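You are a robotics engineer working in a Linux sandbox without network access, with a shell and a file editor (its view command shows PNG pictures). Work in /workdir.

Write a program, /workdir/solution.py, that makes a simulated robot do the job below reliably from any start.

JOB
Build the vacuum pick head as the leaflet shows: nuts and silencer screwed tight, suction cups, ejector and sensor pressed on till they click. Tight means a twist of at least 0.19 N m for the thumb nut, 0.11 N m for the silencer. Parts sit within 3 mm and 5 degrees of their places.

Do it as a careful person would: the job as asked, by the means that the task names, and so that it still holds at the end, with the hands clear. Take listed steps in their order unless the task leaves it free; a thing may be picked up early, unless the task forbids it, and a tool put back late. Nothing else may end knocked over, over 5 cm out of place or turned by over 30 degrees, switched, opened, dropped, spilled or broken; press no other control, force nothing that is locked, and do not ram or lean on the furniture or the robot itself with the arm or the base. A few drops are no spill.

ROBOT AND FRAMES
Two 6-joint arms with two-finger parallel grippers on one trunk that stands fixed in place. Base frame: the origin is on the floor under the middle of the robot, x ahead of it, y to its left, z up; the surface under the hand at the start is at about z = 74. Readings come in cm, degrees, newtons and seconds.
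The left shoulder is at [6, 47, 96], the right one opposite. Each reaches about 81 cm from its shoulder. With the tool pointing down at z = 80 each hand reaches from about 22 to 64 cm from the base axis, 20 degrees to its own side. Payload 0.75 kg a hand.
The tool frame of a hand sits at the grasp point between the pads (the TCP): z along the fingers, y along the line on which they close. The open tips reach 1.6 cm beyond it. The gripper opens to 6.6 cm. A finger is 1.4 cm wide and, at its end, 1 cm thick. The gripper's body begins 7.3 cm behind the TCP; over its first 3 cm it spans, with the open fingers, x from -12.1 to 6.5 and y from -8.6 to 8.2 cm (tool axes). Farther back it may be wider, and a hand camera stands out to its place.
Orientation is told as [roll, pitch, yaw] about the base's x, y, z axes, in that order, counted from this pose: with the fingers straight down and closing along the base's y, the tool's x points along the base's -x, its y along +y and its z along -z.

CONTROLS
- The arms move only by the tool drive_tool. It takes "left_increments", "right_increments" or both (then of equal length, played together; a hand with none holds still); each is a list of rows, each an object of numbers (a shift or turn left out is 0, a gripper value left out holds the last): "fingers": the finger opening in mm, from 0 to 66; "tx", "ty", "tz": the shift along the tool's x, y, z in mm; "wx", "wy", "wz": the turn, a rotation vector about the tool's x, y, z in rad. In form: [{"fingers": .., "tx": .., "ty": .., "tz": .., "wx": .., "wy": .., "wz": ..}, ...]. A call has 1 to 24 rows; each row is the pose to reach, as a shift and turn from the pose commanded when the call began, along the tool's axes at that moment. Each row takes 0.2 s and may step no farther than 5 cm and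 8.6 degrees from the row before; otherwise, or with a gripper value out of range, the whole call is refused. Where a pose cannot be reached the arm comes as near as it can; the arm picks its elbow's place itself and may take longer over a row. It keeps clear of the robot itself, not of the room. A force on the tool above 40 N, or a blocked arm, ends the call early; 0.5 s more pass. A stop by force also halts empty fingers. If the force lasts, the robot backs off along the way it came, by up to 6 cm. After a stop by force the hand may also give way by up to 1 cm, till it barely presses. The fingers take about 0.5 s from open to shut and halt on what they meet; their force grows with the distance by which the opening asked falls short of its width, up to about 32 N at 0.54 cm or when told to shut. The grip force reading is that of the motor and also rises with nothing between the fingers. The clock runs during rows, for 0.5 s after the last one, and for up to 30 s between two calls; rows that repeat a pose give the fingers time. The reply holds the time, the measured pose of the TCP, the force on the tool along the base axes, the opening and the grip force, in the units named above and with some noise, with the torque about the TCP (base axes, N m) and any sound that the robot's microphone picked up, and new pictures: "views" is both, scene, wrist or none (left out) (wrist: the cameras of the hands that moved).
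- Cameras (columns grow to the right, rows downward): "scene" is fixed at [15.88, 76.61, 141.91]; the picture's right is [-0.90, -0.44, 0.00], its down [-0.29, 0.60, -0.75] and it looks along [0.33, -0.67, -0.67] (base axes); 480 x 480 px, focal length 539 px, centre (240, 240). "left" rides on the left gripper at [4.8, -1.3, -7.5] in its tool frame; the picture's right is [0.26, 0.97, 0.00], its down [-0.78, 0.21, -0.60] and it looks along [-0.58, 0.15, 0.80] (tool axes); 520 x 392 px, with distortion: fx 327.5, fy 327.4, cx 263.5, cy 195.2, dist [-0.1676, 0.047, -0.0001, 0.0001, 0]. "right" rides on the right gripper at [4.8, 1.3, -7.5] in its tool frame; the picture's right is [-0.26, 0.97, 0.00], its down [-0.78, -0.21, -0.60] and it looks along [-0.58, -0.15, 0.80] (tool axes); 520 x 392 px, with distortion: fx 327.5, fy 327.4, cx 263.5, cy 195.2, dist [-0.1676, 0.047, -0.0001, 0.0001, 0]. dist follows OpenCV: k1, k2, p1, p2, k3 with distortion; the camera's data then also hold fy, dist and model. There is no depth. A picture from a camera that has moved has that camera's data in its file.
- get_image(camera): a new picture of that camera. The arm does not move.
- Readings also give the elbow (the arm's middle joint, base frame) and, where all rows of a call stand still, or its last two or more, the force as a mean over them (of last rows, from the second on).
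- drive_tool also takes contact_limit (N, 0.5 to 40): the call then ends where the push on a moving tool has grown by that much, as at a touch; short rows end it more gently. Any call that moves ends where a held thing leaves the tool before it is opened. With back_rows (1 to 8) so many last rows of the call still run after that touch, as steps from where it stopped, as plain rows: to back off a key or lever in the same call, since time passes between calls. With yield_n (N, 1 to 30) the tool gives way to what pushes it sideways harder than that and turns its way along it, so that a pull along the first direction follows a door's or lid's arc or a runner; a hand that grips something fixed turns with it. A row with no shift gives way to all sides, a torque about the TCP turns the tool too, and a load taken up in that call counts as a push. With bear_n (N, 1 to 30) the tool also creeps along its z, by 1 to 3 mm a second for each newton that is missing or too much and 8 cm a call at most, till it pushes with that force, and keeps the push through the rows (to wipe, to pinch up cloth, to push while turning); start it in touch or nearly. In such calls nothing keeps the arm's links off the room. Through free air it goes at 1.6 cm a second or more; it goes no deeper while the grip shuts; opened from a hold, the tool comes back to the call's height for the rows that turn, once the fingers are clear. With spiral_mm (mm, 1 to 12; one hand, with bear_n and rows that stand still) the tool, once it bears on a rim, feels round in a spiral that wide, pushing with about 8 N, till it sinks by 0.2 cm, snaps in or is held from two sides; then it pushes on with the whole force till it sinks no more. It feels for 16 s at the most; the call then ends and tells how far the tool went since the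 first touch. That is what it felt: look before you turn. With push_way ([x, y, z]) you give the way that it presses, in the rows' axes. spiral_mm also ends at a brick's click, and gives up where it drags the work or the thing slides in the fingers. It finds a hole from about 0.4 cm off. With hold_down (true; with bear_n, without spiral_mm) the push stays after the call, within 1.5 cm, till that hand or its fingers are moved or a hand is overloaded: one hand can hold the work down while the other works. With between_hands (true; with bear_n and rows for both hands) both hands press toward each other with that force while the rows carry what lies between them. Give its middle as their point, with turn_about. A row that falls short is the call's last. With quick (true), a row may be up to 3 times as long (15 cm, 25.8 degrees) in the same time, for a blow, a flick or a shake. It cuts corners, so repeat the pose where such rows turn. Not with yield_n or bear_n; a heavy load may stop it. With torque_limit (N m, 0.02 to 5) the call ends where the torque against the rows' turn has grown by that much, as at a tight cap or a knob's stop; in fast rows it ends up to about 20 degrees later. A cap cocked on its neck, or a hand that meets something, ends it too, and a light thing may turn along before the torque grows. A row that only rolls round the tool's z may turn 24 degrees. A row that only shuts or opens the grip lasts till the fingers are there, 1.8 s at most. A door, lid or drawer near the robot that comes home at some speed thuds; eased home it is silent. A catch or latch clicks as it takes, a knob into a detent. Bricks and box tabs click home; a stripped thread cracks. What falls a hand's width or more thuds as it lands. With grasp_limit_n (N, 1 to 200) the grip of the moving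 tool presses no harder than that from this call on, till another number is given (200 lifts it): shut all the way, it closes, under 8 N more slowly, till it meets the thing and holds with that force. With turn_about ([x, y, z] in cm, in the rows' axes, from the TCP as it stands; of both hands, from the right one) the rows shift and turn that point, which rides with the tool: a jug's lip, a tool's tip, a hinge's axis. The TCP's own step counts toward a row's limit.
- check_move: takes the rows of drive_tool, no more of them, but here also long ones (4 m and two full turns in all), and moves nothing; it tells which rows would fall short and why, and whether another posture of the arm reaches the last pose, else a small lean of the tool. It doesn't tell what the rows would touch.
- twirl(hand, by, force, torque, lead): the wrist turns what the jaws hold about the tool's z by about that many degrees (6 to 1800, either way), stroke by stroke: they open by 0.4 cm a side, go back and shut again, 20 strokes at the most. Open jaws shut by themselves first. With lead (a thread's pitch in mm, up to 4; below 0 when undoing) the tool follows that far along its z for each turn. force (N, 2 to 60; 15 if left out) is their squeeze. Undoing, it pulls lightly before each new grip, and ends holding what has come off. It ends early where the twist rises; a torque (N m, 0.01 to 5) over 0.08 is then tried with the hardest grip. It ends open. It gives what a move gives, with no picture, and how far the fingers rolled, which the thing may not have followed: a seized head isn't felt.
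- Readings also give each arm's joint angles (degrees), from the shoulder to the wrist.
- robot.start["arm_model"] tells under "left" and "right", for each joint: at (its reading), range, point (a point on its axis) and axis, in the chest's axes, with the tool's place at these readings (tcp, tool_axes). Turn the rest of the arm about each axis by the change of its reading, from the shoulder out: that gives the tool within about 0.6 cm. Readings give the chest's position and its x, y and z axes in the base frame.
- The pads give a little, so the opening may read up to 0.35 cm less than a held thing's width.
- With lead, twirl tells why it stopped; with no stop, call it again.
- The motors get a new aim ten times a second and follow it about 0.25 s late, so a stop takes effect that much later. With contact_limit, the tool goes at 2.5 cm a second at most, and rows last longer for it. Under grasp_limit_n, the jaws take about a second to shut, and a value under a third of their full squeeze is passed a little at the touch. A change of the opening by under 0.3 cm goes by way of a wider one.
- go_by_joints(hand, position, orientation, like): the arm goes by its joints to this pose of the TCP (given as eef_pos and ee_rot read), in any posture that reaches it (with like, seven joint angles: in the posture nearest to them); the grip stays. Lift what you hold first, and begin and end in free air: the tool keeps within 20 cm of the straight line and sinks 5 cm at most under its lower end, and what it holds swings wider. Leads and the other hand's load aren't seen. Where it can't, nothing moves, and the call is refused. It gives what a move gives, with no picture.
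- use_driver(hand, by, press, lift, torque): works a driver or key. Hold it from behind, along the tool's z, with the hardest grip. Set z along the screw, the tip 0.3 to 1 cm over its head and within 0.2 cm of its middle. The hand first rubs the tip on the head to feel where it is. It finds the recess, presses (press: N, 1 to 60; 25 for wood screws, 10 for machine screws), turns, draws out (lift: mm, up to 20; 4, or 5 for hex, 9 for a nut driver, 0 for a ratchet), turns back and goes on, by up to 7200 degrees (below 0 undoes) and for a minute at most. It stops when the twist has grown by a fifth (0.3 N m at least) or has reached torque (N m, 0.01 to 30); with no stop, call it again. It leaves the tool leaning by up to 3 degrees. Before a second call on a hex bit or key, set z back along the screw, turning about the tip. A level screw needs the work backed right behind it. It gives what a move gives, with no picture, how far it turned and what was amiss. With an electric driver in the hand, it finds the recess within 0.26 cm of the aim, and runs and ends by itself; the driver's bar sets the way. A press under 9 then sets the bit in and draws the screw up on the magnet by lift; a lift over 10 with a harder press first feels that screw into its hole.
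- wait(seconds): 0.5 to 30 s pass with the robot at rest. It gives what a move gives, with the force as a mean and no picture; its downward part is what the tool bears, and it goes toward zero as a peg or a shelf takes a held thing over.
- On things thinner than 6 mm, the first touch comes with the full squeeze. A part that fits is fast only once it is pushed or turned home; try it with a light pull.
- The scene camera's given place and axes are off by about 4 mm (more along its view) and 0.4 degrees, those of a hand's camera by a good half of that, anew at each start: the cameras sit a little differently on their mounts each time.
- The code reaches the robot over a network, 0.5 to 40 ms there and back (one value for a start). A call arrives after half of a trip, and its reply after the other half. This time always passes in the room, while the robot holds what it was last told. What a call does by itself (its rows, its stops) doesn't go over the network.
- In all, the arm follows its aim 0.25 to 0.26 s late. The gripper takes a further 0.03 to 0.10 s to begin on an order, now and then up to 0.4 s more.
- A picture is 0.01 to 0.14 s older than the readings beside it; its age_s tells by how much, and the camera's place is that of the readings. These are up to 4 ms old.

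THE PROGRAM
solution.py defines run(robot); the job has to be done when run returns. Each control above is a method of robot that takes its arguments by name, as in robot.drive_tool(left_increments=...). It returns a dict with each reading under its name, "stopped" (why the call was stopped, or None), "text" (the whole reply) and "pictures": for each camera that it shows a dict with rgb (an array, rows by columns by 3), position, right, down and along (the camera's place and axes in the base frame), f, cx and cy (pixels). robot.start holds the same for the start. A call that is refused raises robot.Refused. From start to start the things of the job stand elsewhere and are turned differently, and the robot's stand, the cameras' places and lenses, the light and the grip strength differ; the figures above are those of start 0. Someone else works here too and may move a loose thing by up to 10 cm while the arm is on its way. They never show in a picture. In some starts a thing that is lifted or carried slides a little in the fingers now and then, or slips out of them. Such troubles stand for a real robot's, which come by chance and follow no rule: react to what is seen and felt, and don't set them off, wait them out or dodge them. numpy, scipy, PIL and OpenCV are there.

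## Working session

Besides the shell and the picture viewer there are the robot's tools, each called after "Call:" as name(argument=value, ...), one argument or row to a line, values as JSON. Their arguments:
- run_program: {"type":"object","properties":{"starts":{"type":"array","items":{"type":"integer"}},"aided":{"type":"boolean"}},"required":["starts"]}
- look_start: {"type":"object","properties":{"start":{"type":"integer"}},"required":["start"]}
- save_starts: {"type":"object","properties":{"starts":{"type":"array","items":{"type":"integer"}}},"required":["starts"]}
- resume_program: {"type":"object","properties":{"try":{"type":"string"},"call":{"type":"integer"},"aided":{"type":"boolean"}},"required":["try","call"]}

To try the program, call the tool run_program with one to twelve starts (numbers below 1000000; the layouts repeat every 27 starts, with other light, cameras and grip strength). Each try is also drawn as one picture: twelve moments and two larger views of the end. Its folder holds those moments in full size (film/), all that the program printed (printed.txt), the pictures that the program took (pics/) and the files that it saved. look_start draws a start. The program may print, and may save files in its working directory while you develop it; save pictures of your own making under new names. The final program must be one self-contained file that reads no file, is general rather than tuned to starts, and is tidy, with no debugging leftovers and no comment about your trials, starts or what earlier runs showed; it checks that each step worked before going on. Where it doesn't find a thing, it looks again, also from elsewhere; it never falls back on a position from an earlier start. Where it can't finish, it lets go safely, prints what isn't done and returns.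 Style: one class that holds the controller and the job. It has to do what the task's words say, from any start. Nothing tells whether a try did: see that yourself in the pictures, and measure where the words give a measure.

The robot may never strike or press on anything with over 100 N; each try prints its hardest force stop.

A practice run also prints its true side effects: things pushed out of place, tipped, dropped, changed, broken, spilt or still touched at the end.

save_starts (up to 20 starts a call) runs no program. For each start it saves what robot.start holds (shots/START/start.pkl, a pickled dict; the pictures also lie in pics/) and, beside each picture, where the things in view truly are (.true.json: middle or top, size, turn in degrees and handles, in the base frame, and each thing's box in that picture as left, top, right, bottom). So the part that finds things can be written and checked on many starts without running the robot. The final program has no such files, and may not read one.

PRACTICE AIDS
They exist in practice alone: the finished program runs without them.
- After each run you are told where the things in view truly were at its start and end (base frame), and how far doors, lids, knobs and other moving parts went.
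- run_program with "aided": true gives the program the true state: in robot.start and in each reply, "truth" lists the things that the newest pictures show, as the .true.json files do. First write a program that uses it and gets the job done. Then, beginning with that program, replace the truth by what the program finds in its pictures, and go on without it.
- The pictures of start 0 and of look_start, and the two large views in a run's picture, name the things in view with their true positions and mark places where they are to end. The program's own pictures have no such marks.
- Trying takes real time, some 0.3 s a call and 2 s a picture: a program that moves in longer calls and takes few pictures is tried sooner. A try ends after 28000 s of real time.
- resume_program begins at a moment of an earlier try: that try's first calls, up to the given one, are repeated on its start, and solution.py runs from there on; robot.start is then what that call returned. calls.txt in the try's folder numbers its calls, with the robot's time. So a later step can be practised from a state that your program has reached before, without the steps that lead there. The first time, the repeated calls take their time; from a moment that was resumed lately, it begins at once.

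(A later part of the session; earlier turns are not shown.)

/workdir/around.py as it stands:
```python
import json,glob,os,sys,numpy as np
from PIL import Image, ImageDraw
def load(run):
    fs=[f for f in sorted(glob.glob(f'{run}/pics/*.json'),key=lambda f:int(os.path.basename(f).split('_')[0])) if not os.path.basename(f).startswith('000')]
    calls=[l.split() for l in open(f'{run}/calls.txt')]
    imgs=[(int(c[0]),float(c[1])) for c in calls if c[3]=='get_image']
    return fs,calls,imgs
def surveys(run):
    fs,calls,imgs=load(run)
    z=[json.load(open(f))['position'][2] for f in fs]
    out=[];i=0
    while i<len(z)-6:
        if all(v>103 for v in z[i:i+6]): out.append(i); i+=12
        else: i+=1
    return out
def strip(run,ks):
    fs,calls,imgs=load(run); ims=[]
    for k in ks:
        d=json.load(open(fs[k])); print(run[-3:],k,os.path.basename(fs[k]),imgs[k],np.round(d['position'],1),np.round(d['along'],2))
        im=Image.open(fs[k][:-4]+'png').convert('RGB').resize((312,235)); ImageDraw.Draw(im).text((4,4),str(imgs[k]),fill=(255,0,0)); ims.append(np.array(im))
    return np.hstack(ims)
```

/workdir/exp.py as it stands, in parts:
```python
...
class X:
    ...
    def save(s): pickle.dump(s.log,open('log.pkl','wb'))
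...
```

Call:
run_program(
  starts=[279,280,281,282,283,284,285,286,287,288,289,290],
  aided=false,
)

```text
start 279: the program ran to its end; ended at 1171 s after 773 calls; force stops 0; side effects: none; picture: runs/046_start279/film.png
truly, at the start (base frame, cm): pick head body middle [53.5, -9.0, 76.4], turned 3.0 degrees; brass stem middle [34.3, -5.2, 76.6], turned -55.0 degrees; brass stem middle [37.5, 8.9, 76.6], turned -56.0 degrees; brass stem middle [45.9, 3.6, 76.6], turned -79.0 degrees; brass stem middle [46.9, 7.5, 76.6], turned 100.0 degrees; retaining strip middle [64.7, -40.0, 75.6], turned -79.0 degrees; thumb nut middle [31.3, -22.0, 74.7], turned -179.0 degrees; thumb nut middle [52.0, -19.2, 74.7], turned 3.0 degrees; silencer middle [42.7, -34.9, 76.8], turned 173.0 degrees; ejector cartridge middle [33.9, -27.4, 75.6], turned -116.0 degrees; vacuum sensor middle [53.6, -28.1, 75.6], turned 133.0 degrees; suction cup middle [62.7, 2.0, 74.9], turned -82.0 degrees; suction cup middle [59.5, 9.2, 74.9], turned -144.0 degrees; suction cup middle [64.8, 17.0, 74.9], turned 28.0 degrees; suction cup middle [66.4, 34.5, 74.9], turned 69.0 degrees; fitting stand middle [47.2, -41.1, 75.0], turned -96.0 degrees
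truly, at the end (base frame, cm): pick head body middle [44.6, -14.3, 76.4], turned -22.0 degrees; brass stem middle [36.5, -14.1, 78.0], turned -63.0 degrees; brass stem middle [41.2, -16.0, 78.0], turned -65.0 degrees; brass stem middle [45.8, -17.9, 78.0], turned -71.0 degrees; brass stem middle [50.4, -19.8, 78.0], turned 108.0 degrees; retaining strip middle [43.5, -17.0, 77.3], turned -22.0 degrees; thumb nut middle [55.0, -21.6, 78.4], turned 134.0 degrees; thumb nut middle [32.0, -12.2, 78.4], turned -69.0 degrees; silencer middle [45.8, -11.3, 78.0], turned -157.0 degrees; ejector cartridge middle [40.7, -9.2, 76.6], turned -94.0 degrees; vacuum sensor middle [50.9, -13.4, 77.2], turned 158.0 degrees; suction cup middle [45.8, -17.9, 81.0], turned -44.0 degrees; suction cup middle [36.5, -14.1, 81.0], turned -152.0 degrees; suction cup middle [41.2, -16.0, 81.0], turned 65.0 degrees; suction cup middle [50.4, -19.8, 81.0], turned 1.0 degrees; fitting stand middle [47.2, -41.1, 75.0], turned -96.0 degrees
The pick head is built.

start 280: the program ran to its end; ended at 1091 s after 721 calls; force stops 0; side effects: none; picture: runs/046_start280/film.png
truly, at the start (base frame, cm): pick head body middle [45.5, 2.0, 76.4], turned -91.0 degrees; brass stem middle [56.6, 19.4, 76.6], turned -143.0 degrees; brass stem middle [27.4, -4.5, 76.6], turned 60.0 degrees; brass stem middle [29.9, 8.5, 76.6], turned 157.0 degrees; brass stem middle [57.3, -6.3, 76.6], turned -158.0 degrees; retaining strip middle [56.4, -32.6, 75.5], turned 82.0 degrees; thumb nut middle [30.2, -10.9, 74.7], turned 156.0 degrees; thumb nut middle [40.2, -19.4, 75.3], turned 165.0 degrees; silencer middle [29.7, 1.9, 76.2], turned 104.0 degrees; ejector cartridge middle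 [20.8, -4.6, 75.6], turned -66.0 degrees; vacuum sensor middle [44.3, -38.4, 75.6], turned -62.0 degrees; suction cup middle [53.8, 45.9, 74.9], turned 19.0 degrees; suction cup middle [28.1, 16.8, 74.9], turned -136.0 degrees; suction cup middle [56.2, 13.2, 74.9], turned -141.0 degrees; suction cup middle [34.2, 0.0, 74.9], turned -163.0 degrees; fitting stand middle [35.5, -27.0, 75.0], turned -90.0 degrees
truly, at the end (base frame, cm): pick head body middle [42.2, 5.5, 76.4], turned -92.0 degrees; brass stem middle [39.4, 8.1, 78.0], turned -159.0 degrees; brass stem middle [39.3, 3.1, 78.0], turned 58.0 degrees; brass stem middle [39.6, 13.1, 78.0], turned 170.0 degrees; brass stem middle [39.1, -1.9, 78.0], turned -143.0 degrees; retaining strip middle [39.3, 5.6, 77.3], turned -92.0 degrees; thumb nut middle [39.7, 17.9, 78.4], turned 174.0 degrees; thumb nut middle [39.0, -6.8, 78.4], turned 155.0 degrees; silencer middle [45.4, 5.4, 78.0], turned 125.0 degrees; ejector cartridge middle [45.6, 10.8, 76.6], turned 81.0 degrees; vacuum sensor middle [45.3, -0.1, 77.2], turned 88.0 degrees; suction cup middle [39.3, 3.1, 81.0], turned -43.0 degrees; suction cup middle [39.1, -1.9, 81.0], turned -92.0 degrees; suction cup middle [39.4, 8.1, 81.0], turned -157.0 degrees; suction cup middle [39.6, 13.1, 81.0], turned -178.0 degrees; stem stand middle [40.5, 32.0, 74.9], turned -90.0 degrees
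Setback: the strip is not where it was
The pick head is built.

start 281: the program ran to its end; ended at 1221 s after 840 calls; force stops 1, the hardest at 43 N; side effects: none; picture: runs/046_start281/film.png
truly, at the start (base frame, cm): pick head body middle [37.9, -7.0, 76.4], turned -91.0 degrees; brass stem middle [55.4, -5.5, 76.6], turned 28.0 degrees; brass stem middle [58.7, 26.1, 76.6], turned -170.0 degrees; brass stem middle [46.7, 11.8, 76.6], turned -175.0 degrees; brass stem middle [26.1, 29.5, 76.6], turned 153.0 degrees; retaining strip middle [28.3, -38.9, 74.4], turned -82.0 degrees; thumb nut middle [49.6, 5.2, 74.7], turned 159.0 degrees; thumb nut middle [59.2, -23.4, 74.7], turned 52.0 degrees; silencer middle [62.4, -32.7, 76.2], turned -129.0 degrees; ejector cartridge middle [35.5, -44.7, 75.6], turned 156.0 degrees; vacuum sensor middle [51.9, -25.3, 75.6], turned 92.0 degrees; suction cup middle [48.2, 39.6, 74.9], turned -14.0 degrees; suction cup middle [50.6, 33.6, 75.5], turned -5.0 degrees; suction cup middle [55.8, 19.3, 74.9], turned -102.0 degrees; suction cup middle [31.1, 11.9, 74.9], turned -128.0 degrees; stem stand middle [45.5, 27.0, 74.9], turned -90.0 degrees
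truly, at the end (base frame, cm): pick head body middle [37.6, -6.9, 76.4], turned -91.0 degrees; brass stem middle [34.7, -9.4, 78.0], turned 41.0 degrees; brass stem middle [34.9, 0.6, 78.0], turned 153.0 degrees; brass stem middle [34.8, -4.4, 78.0], turned 167.0 degrees; brass stem middle [34.5, -14.4, 78.0], turned -132.0 degrees; retaining strip middle [34.7, -7.0, 77.3], turned -92.0 degrees; thumb nut middle [35.1, 5.5, 78.4], turned 135.0 degrees; thumb nut middle [34.4, -19.3, 78.4], turned -106.0 degrees; silencer middle [40.8, -7.0, 78.0], turned -99.0 degrees; ejector cartridge middle [40.9, -1.6, 76.7], turned -160.0 degrees; vacuum sensor middle [40.7, -12.5, 77.2], turned 89.0 degrees; suction cup middle [34.7, -9.4, 81.0], turned -16.0 degrees; suction cup middle [34.5, -14.4, 81.0], turned 159.0 degrees; suction cup middle [34.9, 0.6, 81.0], turned -134.0 degrees; suction cup middle [34.8, -4.4, 81.0], turned -139.0 degrees; fitting stand middle [40.5, -32.0, 75.0], turned -90.0 degrees
Setback: the fingers did not close on the part as they should
Setback: the sensor is not where it was
The pick head is built.

start 282: the program ran to its end; ended at 1268 s after 888 calls; force stops 0; side effects: none; picture: runs/046_start282/film.png
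truly, at the start (base frame, cm): pick head body middle [43.6, -10.0, 76.4], turned 176.0 degrees; brass stem middle [33.4, 18.8, 76.6], turned 36.0 degrees; brass stem middle [56.8, 6.6, 76.6], turned -11.0 degrees; brass stem middle [42.8, 2.5, 76.6], turned 161.0 degrees; brass stem middle [51.2, 37.1, 76.6], turned 94.0 degrees; retaining strip middle [62.8, -41.9, 75.0], turned -97.0 degrees; thumb nut middle [35.1, -34.8, 74.7], turned 31.0 degrees; thumb nut middle [32.0, -29.3, 74.7], turned -47.0 degrees; silencer middle [46.1, -43.9, 76.8], turned 55.0 degrees; ejector cartridge middle [60.1, -22.9, 75.6], turned 150.0 degrees; vacuum sensor middle [39.8, -24.3, 75.6], turned 169.0 degrees; suction cup middle [34.7, 27.2, 74.9], turned 176.0 degrees; suction cup middle [64.6, 33.0, 74.9], turned -50.0 degrees; suction cup middle [67.7, 25.8, 74.9], turned 144.0 degrees; suction cup middle [60.9, 12.0, 74.9], turned -160.0 degrees; stem stand middle [50.5, 22.0, 74.9], turned -90.0 degrees
truly, at the end (base frame, cm): pick head body middle [40.5, -14.8, 76.4], turned 143.0 degrees; brass stem middle [36.2, -8.0, 78.0], turned -48.0 degrees; brass stem middle [44.2, -14.1, 78.0], turned -77.0 degrees; brass stem middle [48.2, -17.1, 78.0], turned 138.0 degrees; brass stem middle [40.2, -11.1, 78.0], turned -14.0 degrees; retaining strip middle [42.3, -12.6, 77.3], turned 143.0 degrees; thumb nut middle [52.1, -20.0, 78.4], turned 4.0 degrees; thumb nut middle [32.3, -5.1, 78.4], turned -147.0 degrees; silencer middle [38.5, -17.4, 78.0], turned 96.0 degrees; ejector cartridge middle [42.9, -20.7, 76.6], turned 38.0 degrees; vacuum sensor middle [34.1, -14.1, 77.2], turned 143.0 degrees; suction cup middle [48.2, -17.1, 81.0], turned 124.0 degrees; suction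 cup middle [40.2, -11.1, 81.0], turned -179.0 degrees; suction cup middle [36.2, -8.0, 81.0], turned 92.0 degrees; suction cup middle [44.2, -14.1, 81.0], turned 148.0 degrees; stem stand middle [50.5, 22.0, 74.9], turned -90.0 degrees
Setback: the nut is not where it was
The pick head is built.

start 283: the program ran to its end; ended at 1073 s after 721 calls; force stops 0; side effects: none; picture: runs/046_start283/film.png
truly, at the start (base frame, cm): pick head body middle [48.7, -7.8, 76.4], turned -91.0 degrees; brass stem middle [40.9, 17.9, 76.6], turned -57.0 degrees; brass stem middle [61.5, 14.9, 76.6], turned -103.0 degrees; brass stem middle [35.0, -13.5, 76.6], turned 49.0 degrees; brass stem middle [41.0, 26.0, 76.6], turned -52.0 degrees; retaining strip middle [61.9, -41.9, 75.4], turned 71.0 degrees; thumb nut middle [58.3, -18.5, 74.7], turned -34.0 degrees; thumb nut middle [34.3, -39.4, 74.7], turned -34.0 degrees; silencer middle [61.1, -10.3, 76.2], turned -95.0 degrees; ejector cartridge middle [35.6, -34.5, 75.6], turned 89.0 degrees; vacuum sensor middle [45.9, -50.6, 75.6], turned 81.0 degrees; suction cup middle [62.1, 21.6, 74.9], turned 83.0 degrees; suction cup middle [35.5, 27.6, 74.9], turned 36.0 degrees; suction cup middle [62.7, 4.9, 74.9], turned 118.0 degrees; suction cup middle [38.3, 36.4, 74.9], turned -82.0 degrees; fitting stand middle [45.5, -37.0, 75.0], turned -90.0 degrees
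truly, at the end (base frame, cm): pick head body middle [44.5, -8.1, 76.4], turned -94.0 degrees; brass stem middle [41.5, -10.4, 78.0], turned 179.0 degrees; brass stem middle [41.9, -5.4, 78.0], turned -137.0 degrees; brass stem middle [42.2, -0.5, 78.0], turned 60.0 degrees; brass stem middle [41.2, -15.4, 78.0], turned 178.0 degrees; retaining strip middle [41.7, -8.0, 77.3], turned 86.0 degrees; thumb nut middle [40.8, -20.3, 78.4], turned 129.0 degrees; thumb nut middle [42.5, 4.4, 78.4], turned -46.0 degrees; silencer middle [47.8, -8.4, 78.0], turned -102.0 degrees; ejector cartridge middle [48.1, -2.9, 76.7], turned -37.0 degrees; vacuum sensor middle [47.4, -13.8, 77.2], turned 86.0 degrees; suction cup middle [41.5, -10.5, 81.0], turned 78.0 degrees; suction cup middle [41.9, -5.4, 81.0], turned 165.0 degrees; suction cup middle [41.2, -15.4, 81.0], turned 84.0 degrees; suction cup middle [42.2, -0.5, 81.0], turned -162.0 degrees; fitting stand middle [45.5, -37.0, 75.0], turned -90.0 degrees
The pick head is built.

start 284: the program ran to its end; ended at 1212 s after 783 calls; force stops 0; side effects: none; picture: runs/046_start284/film.png
truly, at the start (base frame, cm): pick head body middle [41.4, 7.9, 76.4], turned -90.0 degrees; brass stem middle [49.8, 34.8, 77.3], turned 116.0 degrees; brass stem middle [27.6, 29.3, 76.6], turned -104.0 degrees; brass stem middle [31.3, 22.2, 76.6], turned 107.0 degrees; brass stem middle [44.4, 37.7, 77.2], turned 168.0 degrees; retaining strip middle [73.8, -24.4, 74.4], turned 79.0 degrees; thumb nut middle [51.6, 3.6, 74.7], turned -19.0 degrees; thumb nut middle [34.7, -18.8, 75.3], turned 0.0 degrees; silencer middle [30.7, 13.8, 76.2], turned -33.0 degrees; ejector cartridge middle [34.8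, -40.9, 75.6], turned 145.0 degrees; vacuum sensor middle [29.6, -4.3, 75.6], turned 159.0 degrees; suction cup middle [56.5, 17.0, 74.9], turned 50.0 degrees; suction cup middle [56.2, 25.4, 74.9], turned 107.0 degrees; suction cup middle [35.7, 26.3, 74.9], turned -52.0 degrees; suction cup middle [46.6, 48.9, 75.1], turned 178.0 degrees; stem stand middle [46.7, 37.1, 74.9], turned -85.0 degrees
truly, at the end (base frame, cm): pick head body middle [40.8, 8.0, 76.4], turned -91.0 degrees; brass stem middle [37.9, 5.5, 78.0], turned 71.0 degrees; brass stem middle [37.9, 10.5, 78.0], turned -102.0 degrees; brass stem middle [38.0, 15.5, 78.0], turned 100.0 degrees; brass stem middle [37.8, 0.5, 78.0], turned 123.0 degrees; retaining strip middle [38.0, 8.1, 77.3], turned 89.0 degrees; thumb nut middle [37.7, -4.4, 78.4], turned 90.0 degrees; thumb nut middle [38.1, 20.4, 78.4], turned 8.0 degrees; silencer middle [44.0, 7.9, 78.0], turned -19.0 degrees; ejector cartridge middle [44.1, 13.5, 76.7], turned -157.0 degrees; vacuum sensor middle [43.9, 2.4, 77.2], turned 89.0 degrees; suction cup middle [37.9, 5.5, 81.0], turned 19.0 degrees; suction cup middle [37.9, 10.5, 81.0], turned 90.0 degrees; suction cup middle [38.0, 15.5, 81.0], turned -68.0 degrees; suction cup middle [37.8, 0.5, 81.0], turned -3.0 degrees; fitting stand middle [40.4, -23.9, 75.0], turned -73.0 degrees
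The pick head is built.

start 285: the program ran to its end; ended at 1148 s after 781 calls; force stops 0; side effects: none; picture: runs/046_start285/film.png
truly, at the start (base frame, cm): pick head body middle [46.2, 19.2, 76.4], turned -2.0 degrees; brass stem middle [41.8, 43.7, 77.2], turned 9.0 degrees; brass stem middle [61.4, 7.8, 76.6], turned 95.0 degrees; brass stem middle [35.3, 30.3, 76.6], turned 92.0 degrees; brass stem middle [48.0, 39.4, 77.2], turned 160.0 degrees; retaining strip middle [53.6, -11.3, 75.2], turned -97.0 degrees; thumb nut middle [32.4, -34.7, 74.7], turned -31.0 degrees; thumb nut middle [42.8, -35.5, 74.7], turned -149.0 degrees; silencer middle [27.3, -18.1, 76.2], turned 43.0 degrees; ejector cartridge middle [38.5, -10.6, 75.6], turned 119.0 degrees; vacuum sensor middle [44.9, 7.6, 75.6], turned -107.0 degrees; suction cup middle [27.4, 48.0, 74.9], turned -166.0 degrees; suction cup middle [29.0, 35.1, 74.9], turned 88.0 degrees; suction cup middle [54.3, 44.4, 75.1], turned -69.0 degrees; suction cup middle [31.4, 9.0, 74.9], turned 179.0 degrees; fitting stand middle [40.5, -22.0, 75.0], turned -90.0 degrees
truly, at the end (base frame, cm): pick head body middle [42.0, 21.7, 76.4], turned -2.0 degrees; brass stem middle [39.4, 18.9, 78.0], turned -39.0 degrees; brass stem middle [49.4, 18.4, 78.0], turned 48.0 degrees; brass stem middle [34.4, 19.1, 78.0], turned 75.0 degrees; brass stem middle [44.4, 18.7, 78.0], turned 142.0 degrees; retaining strip middle [42.0, 18.7, 77.3], turned -2.0 degrees; thumb nut middle [29.5, 19.3, 78.4], turned -152.0 degrees; thumb nut middle [54.3, 18.3, 78.4], turned -98.0 degrees; silencer middle [42.2, 24.9, 78.0], turned -74.0 degrees; ejector cartridge middle [36.7, 25.1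, 76.6], turned -47.0 degrees; vacuum sensor middle [47.7, 24.7, 77.2], turned -3.0 degrees; suction cup middle [39.4, 18.9, 81.0], turned 147.0 degrees; suction cup middle [44.4, 18.7, 81.0], turned -169.0 degrees; suction cup middle [49.4, 18.4, 81.0], turned 112.0 degrees; suction cup middle [34.4, 19.1, 81.0], turned -168.0 degrees; stem stand middle [48.2, 39.5, 74.9], turned -71.0 degrees
The pick head is built.

start 286: the program ran to its end; ended at 1151 s after 779 calls; force stops 0; side effects: none; picture: runs/046_start286/film.png
truly, at the start (base frame, cm): pick head body middle [41.6, -3.0, 76.4], turned -90.0 degrees; brass stem middle [25.6, 28.8, 76.6], turned 117.0 degrees; brass stem middle [60.8, 2.9, 76.6], turned -157.0 degrees; brass stem middle [41.6, 31.0, 77.2], turned -57.0 degrees; brass stem middle [62.8, -12.2, 76.6], turned -81.0 degrees; retaining strip middle [55.1, -37.6, 75.6], turned -96.0 degrees; thumb nut middle [35.5, -22.9, 74.7], turned -150.0 degrees; thumb nut middle [38.0, -42.7, 75.3], turned -108.0 degrees; silencer middle [59.9, -1.3, 76.2], turned -3.0 degrees; ejector cartridge middle [58.2, -11.6, 75.6], turned -32.0 degrees; vacuum sensor middle [60.0, -17.9, 75.6], turned -9.0 degrees; suction cup middle [54.3, 9.2, 74.9], turned 151.0 degrees; suction cup middle [30.8, 5.4, 74.9], turned 14.0 degrees; suction cup middle [41.2, 43.6, 74.9], turned 176.0 degrees; suction cup middle [27.7, 12.3, 74.9], turned -130.0 degrees; stem stand middle [45.3, 27.3, 74.9], turned -89.0 degrees
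truly, at the end (base frame, cm): pick head body middle [39.9, -5.0, 76.4], turned -92.0 degrees; brass stem middle [37.1, -2.4, 78.0], turned -166.0 degrees; brass stem middle [36.7, -12.4, 78.0], turned -129.0 degrees; brass stem middle [37.3, 2.5, 78.0], turned -90.0 degrees; brass stem middle [36.9, -7.4, 78.0], turned -36.0 degrees; retaining strip middle [37.0, -4.9, 77.3], turned -92.0 degrees; thumb nut middle [37.5, 7.5, 78.4], turned -143.0 degrees; thumb nut middle [36.5, -17.3, 78.4], turned -89.0 degrees; silencer middle [43.1, -5.2, 78.0], turned -79.0 degrees; ejector cartridge middle [43.3, 0.3, 76.6], turned -50.0 degrees; vacuum sensor middle [42.9, -10.7, 77.2], turned 87.0 degrees; suction cup middle [36.9, -7.4, 81.0], turned 132.0 degrees; suction cup middle [37.3, 2.5, 81.0], turned -6.0 degrees; suction cup middle [37.1, -2.4, 81.0], turned 174.0 degrees; suction cup middle [36.7, -12.4, 81.0], turned 167.0 degrees; stem stand middle [45.3, 27.3, 74.9], turned -89.0 degrees
Setback: the strip has slipped
The pick head is built.

start 287: the program ran to its end; ended at 1145 s after 772 calls; force stops 0; side effects: none; picture: runs/046_start287/film.png
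truly, at the start (base frame, cm): pick head body middle [39.7, -3.7, 76.4], turned -90.0 degrees; brass stem middle [48.0, 45.0, 76.6], turned 159.0 degrees; brass stem middle [28.7, 30.8, 76.6], turned 163.0 degrees; brass stem middle [52.4, 6.7, 76.6], turned 103.0 degrees; brass stem middle [40.0, 22.8, 77.2], turned 111.0 degrees; retaining strip middle [58.3, -42.2, 74.4], turned 47.0 degrees; thumb nut middle [29.3, -12.9, 74.7], turned -36.0 degrees; thumb nut middle [47.5, -23.2, 74.7], turned -29.0 degrees; silencer middle [53.7, -1.7, 76.2], turned 163.0 degrees; ejector cartridge middle [26.3, -40.3, 76.2], turned -148.0 degrees; vacuum sensor middle [37.2, -31.2, 75.4], turned -126.0 degrees; suction cup middle [56.4, 12.4, 74.9], turned -126.0 degrees; suction cup middle [58.8, 3.2, 74.9], turned -23.0 degrees; suction cup middle [29.4, 4.6, 74.9], turned -67.0 degrees; suction cup middle [51.8, -15.1, 74.9], turned -13.0 degrees; strip rest middle [48.5, -34.5, 74.6], turned -90.0 degrees
truly, at the end (base frame, cm): pick head body middle [39.2, -3.7, 76.4], turned -91.0 degrees; brass stem middle [36.5, 3.8, 78.0], turned 98.0 degrees; brass stem middle [36.3, -6.2, 78.0], turned -169.0 degrees; brass stem middle [36.4, -1.2, 78.0], turned 87.0 degrees; brass stem middle [36.2, -11.2, 78.0], turned 127.0 degrees; retaining strip middle [36.4, -3.6, 77.3], turned 89.0 degrees; thumb nut middle [36.6, 8.8, 78.4], turned -47.0 degrees; thumb nut middle [36.1, -16.0, 78.4], turned -43.0 degrees; silencer middle [42.4, -3.7, 78.0], turned 142.0 degrees; ejector cartridge middle [42.5, 1.7, 76.7], turned 101.0 degrees; vacuum sensor middle [42.3, -9.2, 77.2], turned 89.0 degrees; suction cup middle [36.4, -1.2, 81.0], turned -158.0 degrees; suction cup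 middle [36.3, -6.2, 81.0], turned -130.0 degrees; suction cup middle [36.5, 3.8, 81.0], turned -68.0 degrees; suction cup middle [36.2, -11.2, 81.0], turned 25.0 degrees; fitting stand middle [29.6, -33.6, 75.0], turned -85.0 degrees
Setback: the cup is not where it was
The pick head is built.

start 288: the program ran to its end; ended at 1101 s after 732 calls; force stops 0; side effects: none; picture: runs/046_start288/film.png
truly, at the start (base frame, cm): pick head body middle [45.8, -2.5, 76.4], turned -3.0 degrees; brass stem middle [26.2, -1.0, 76.6], turned 88.0 degrees; brass stem middle [41.4, 37.6, 76.6], turned 16.0 degrees; brass stem middle [34.3, 38.1, 76.6], turned -25.0 degrees; brass stem middle [63.4, 25.6, 76.6], turned 25.0 degrees; retaining strip middle [62.7, -41.3, 75.6], turned -90.0 degrees; thumb nut middle [44.3, -12.2, 74.7], turned 180.0 degrees; thumb nut middle [38.5, -35.5, 75.3], turned -94.0 degrees; silencer middle [50.4, -18.6, 76.2], turned -10.0 degrees; ejector cartridge middle [39.7, -14.8, 75.6], turned 43.0 degrees; vacuum sensor middle [52.3, -30.9, 75.6], turned -47.0 degrees; suction cup middle [29.8, 14.6, 74.9], turned -86.0 degrees; suction cup middle [57.6, 10.6, 74.9], turned -2.0 degrees; suction cup middle [27.1, 10.2, 74.9], turned -75.0 degrees; suction cup middle [56.4, 16.2, 74.9], turned 3.0 degrees; stem stand middle [45.5, 22.0, 74.9], turned -90.0 degrees
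truly, at the end (base frame, cm): pick head body middle [38.9, -6.6, 76.4], turned -28.0 degrees; brass stem middle [31.0, -5.5, 78.0], turned 95.0 degrees; brass stem middle [35.4, -7.8, 78.0], turned 8.0 degrees; brass stem middle [44.2, -12.6, 78.0], turned 34.0 degrees; brass stem middle [39.8, -10.2, 78.0], turned 5.0 degrees; retaining strip middle [37.7, -9.0, 77.3], turned 152.0 degrees; thumb nut middle [26.7, -3.2, 78.4], turned -177.0 degrees; thumb nut middle [48.5, -15.0, 78.4], turned -158.0 degrees; silencer middle [40.5, -3.7, 78.0], turned -52.0 degrees; ejector cartridge middle [35.7, -1.1, 76.6], turned 46.0 degrees; vacuum sensor middle [45.3, -6.3, 77.2], turned -29.0 degrees; suction cup middle [35.4, -7.8, 81.0], turned -55.0 degrees; suction cup middle [44.2, -12.6, 81.0], turned -60.0 degrees; suction cup middle [31.0, -5.5, 81.0], turned -89.0 degrees; suction cup middle [39.8, -10.2, 81.0], turned -76.0 degrees; fitting stand middle [39.4, -32.1, 75.0], turned -129.0 degrees
The pick head is built.

start 289: the program ran to its end; ended at 1345 s after 876 calls; force stops 0; side effects: none; picture: runs/046_start289/film.png
truly, at the start (base frame, cm): pick head body middle [44.7, -13.9, 76.4], turned -87.0 degrees; brass stem middle [59.8, 28.9, 76.6], turned -17.0 degrees; brass stem middle [38.3, 11.0, 76.6], turned 87.0 degrees; brass stem middle [41.7, 25.0, 76.6], turned 113.0 degrees; brass stem middle [35.2, 16.4, 76.6], turned -5.0 degrees; retaining strip middle [61.1, -27.9, 75.0], turned -117.0 degrees; thumb nut middle [52.1, -50.1, 74.8], turned 178.0 degrees; thumb nut middle [34.6, -50.6, 74.7], turned -134.0 degrees; silencer middle [54.3, -3.8, 76.2], turned -110.0 degrees; ejector cartridge middle [33.4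, -23.5, 75.6], turned 7.0 degrees; vacuum sensor middle [51.2, -56.9, 75.6], turned -13.0 degrees; suction cup middle [66.0, 7.1, 74.9], turned -27.0 degrees; suction cup middle [32.9, 0.0, 74.9], turned 40.0 degrees; suction cup middle [32.9, 23.8, 74.9], turned -163.0 degrees; suction cup middle [57.2, 8.1, 74.9], turned 74.0 degrees; fitting stand middle [45.5, -42.0, 75.0], turned -90.0 degrees
truly, at the end (base frame, cm): pick head body middle [44.1, -14.0, 76.4], turned -87.0 degrees; brass stem middle [40.9, -6.7, 78.0], turned -73.0 degrees; brass stem middle [41.1, -11.7, 78.0], turned 46.0 degrees; brass stem middle [41.7, -21.7, 78.0], turned 56.0 degrees; brass stem middle [41.5, -16.7, 78.0], turned 74.0 degrees; retaining strip middle [41.3, -14.3, 77.3], turned -87.0 degrees; thumb nut middle [42.0, -26.6, 78.4], turned -112.0 degrees; thumb nut middle [40.6, -1.8, 78.4], turned -116.0 degrees; silencer middle [47.4, -13.8, 78.0], turned -104.0 degrees; ejector cartridge middle [47.1, -8.3, 76.6], turned 6.0 degrees; vacuum sensor middle [47.7, -19.3, 77.2], turned 93.0 degrees; suction cup middle [41.7, -21.7, 81.0], turned -129.0 degrees; suction cup middle [40.9, -6.7, 81.0], turned 30.0 degrees; suction cup middle [41.1, -11.7, 81.0], turned -20.0 degrees; suction cup middle [41.5, -16.7, 81.0], turned 3.0 degrees; fitting stand middle [45.5, -42.0, 75.0], turned -90.0 degrees
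Setback: the ejector is not where it was
Setback: the cup does not go home
The pick head is built.

start 290: the program ran to its end; ended at 1265 s after 856 calls; force stops 0; side effects: none; picture: runs/046_start290/film.png
truly, at the start (base frame, cm): pick head body middle [47.4, -6.3, 76.4], turned 95.0 degrees; brass stem middle [37.3, 24.5, 76.6], turned -70.0 degrees; brass stem middle [58.9, 2.0, 76.6], turned -167.0 degrees; brass stem middle [63.1, 17.3, 76.6], turned 16.0 degrees; brass stem middle [60.4, 31.1, 74.8], turned -117.0 degrees; retaining strip middle [32.9, -19.4, 74.4], turned -84.0 degrees; thumb nut middle [42.7, -40.2, 75.3], turned -69.0 degrees; thumb nut middle [59.9, -22.8, 74.7], turned -161.0 degrees; silencer middle [42.0, -26.5, 76.8], turned -163.0 degrees; ejector cartridge middle [61.7, -5.0, 75.6], turned 81.0 degrees; vacuum sensor middle [49.8, -47.9, 75.6], turned 79.0 degrees; suction cup middle [36.1, 16.7, 74.9], turned 127.0 degrees; suction cup middle [57.5, 43.0, 74.9], turned 160.0 degrees; suction cup middle [52.8, 13.0, 74.9], turned 51.0 degrees; suction cup middle [39.2, 33.7, 74.9], turned 27.0 degrees; fitting stand middle [45.5, -32.0, 75.0], turned -90.0 degrees
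truly, at the end (base frame, cm): pick head body middle [44.2, -4.1, 76.4], turned 94.0 degrees; brass stem middle [46.9, -1.4, 78.0], turned -7.0 degrees; brass stem middle [47.6, -11.4, 78.0], turned 173.0 degrees; brass stem middle [47.2, -6.4, 78.0], turned -8.0 degrees; brass stem middle [46.5, 3.5, 78.0], turned -122.0 degrees; retaining strip middle [47.0, -4.0, 77.3], turned -86.0 degrees; thumb nut middle [48.0, -16.3, 78.4], turned -58.0 degrees; thumb nut middle [46.1, 8.5, 78.4], turned -119.0 degrees; silencer middle [41.0, -4.4, 78.0], turned -160.0 degrees; ejector cartridge middle [41.4, -9.8, 76.6], turned 130.0 degrees; vacuum sensor middle [40.5, 1.1, 77.2], turned 94.0 degrees; suction cup middle [47.6, -11.4, 81.0], turned 176.0 degrees; suction cup middle [46.9, -1.4, 81.0], turned 104.0 degrees; suction cup middle [47.2, -6.4, 81.0], turned 85.0 degrees; suction cup middle [46.5, 3.5, 81.0], turned -44.0 degrees; fitting stand middle [45.5, -32.0, 75.0], turned -90.0 degrees
Setback: the cup does not go home
The pick head is built.
```

```bash
cd /workdir && md5sum solution.py old/solution_045_final.py && python3 - <<'E'
from around import *
r='runs/046_start281'; fs,calls,imgs=load(r); sv=surveys(r); print([(i,imgs[i]) for i in sv])
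rows=[]
for i in sv[-2:]:
    rows.append(strip(r,range(i-5,i)))
    a=imgs[i-2][0]
    print(' '.join(f"{c[0]}:{c[1]}{c[3][0]}" for c in calls[a-1:imgs[i][0]]))
r='runs/046_start286'; fs,calls,imgs=load(r); i=surveys(r)[-1]
rows.append(strip(r,range(i-5,i)))
print(' '.join(f"{c[0]}:{c[1]}{c[3][0]}" for c in calls[imgs[i-2][0]-1:imgs[i][0]]))
Image.fromarray(np.vstack(rows)).save('/tmp/oor.png')
E
grep -v -E "drive_tool$|get_image$" runs/046_start281/calls.txt | head
```

```text
5b457d25e9c22cffe09f0c3174186d17  solution.py
5b457d25e9c22cffe09f0c3174186d17  old/solution_045_final.py
[(16, (46, 127.4)), (66, (229, 379.3)), (152, (616, 932.5))]
281 61 249_right.json (215, 364.1) [ 16.3 -46.4 102.7] [ 0.42  0.51 -0.75]
281 62 251_right.json (217, 366.3) [ 32.4 -54.1  98.9] [-0.07  0.58 -0.81]
281 63 253_right.json (219, 368.6) [ 27.2 -42.2  88.8] [ 0.09  0.51 -0.86]
281 64 255_right.json (221, 369.8) [ 27.1 -42.7  85.6] [ 0.11  0.51 -0.86]
281 65 257_right.json (223, 371.1) [ 27.2 -43.2  83.6] [ 0.12  0.51 -0.85]
221:369.8g 222:371.1d 223:371.1g 224:371.9d 225:372.7d 226:373.8d 227:375.3d 228:379.3d 229:379.3g
281 147 654_right.json (603, 914.2) [ 34.2 -17.7  96.8] [ 0.24  0.57 -0.79]
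281 148 656_right.json (605, 916.8) [ 43.7 -27.2  91.7] [ 0.4   0.16 -0.9 ]
281 149 658_right.json (607, 920.0) [ 49.1 -16.3  94.6] [ 0.14 -0.48 -0.87]
281 150 660_right.json (609, 924.6) [ 47.2 -24.5  89.9] [ 0.56 -0.11 -0.82]
281 151 662_right.json (611, 926.0) [ 47.3 -24.6  86.8] [ 0.55 -0.1  -0.83]
609:924.6g 610:926.0d 611:926.0g 612:926.8d 613:927.8d 614:929.3d 615:932.4d 616:932.5g
286 61 230_right.json (197, 352.1) [ 49.6 -24.9 104.9] [ 0.15 -0.27 -0.95]
286 62 233_right.json (199, 357.4) [ 53.1 -42.5  89.2] [ 0.26  0.6  -0.76]
286 63 235_right.json (201, 358.6) [ 53.1 -42.7  86.3] [ 0.26  0.6  -0.76]
286 64 238_right.json (204, 360.8) [ 52.9 -42.7  84.1] [ 0.27  0.59 -0.76]
286 65 240_right.json (206, 361.9) [ 52.9 -42.7  84.1] [ 0.26  0.59 -0.76]
204:360.8g 205:361.9d 206:361.9g 207:363.5d 208:365.6d 209:369.2d 210:369.2g
```

View /tmp/oor.png

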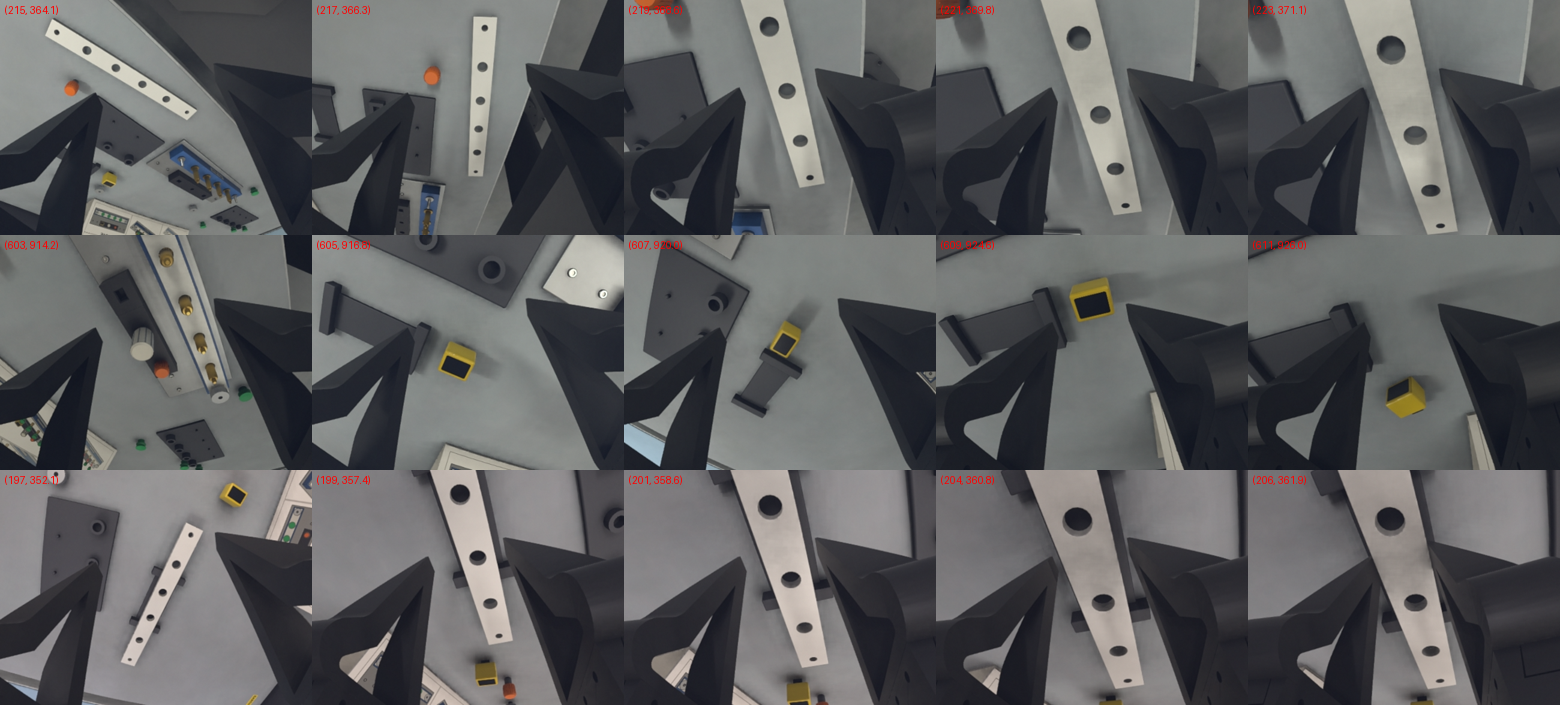

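View /workdir/runs/046_start281/film.png

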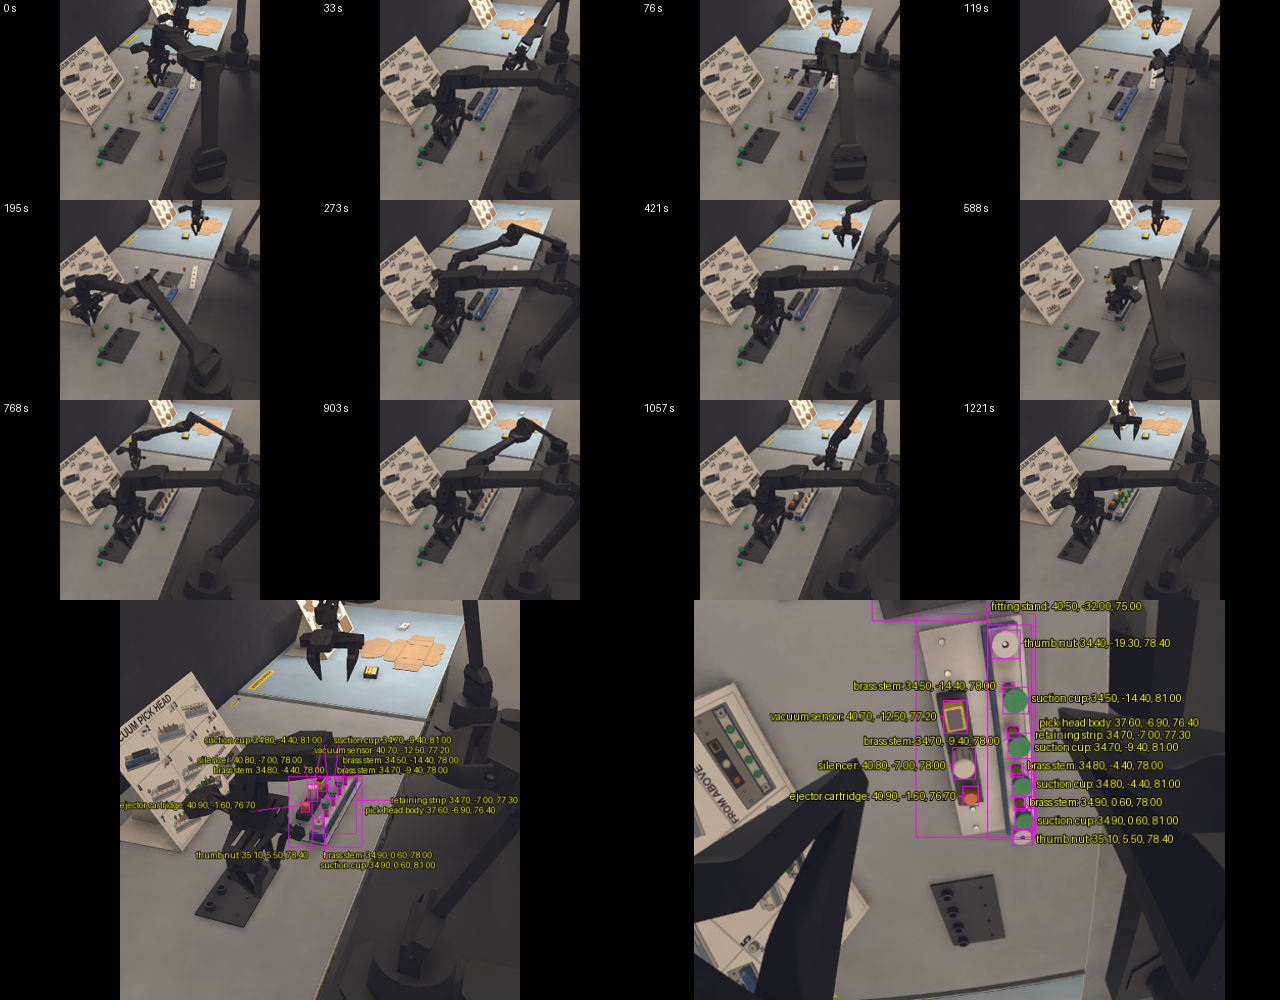

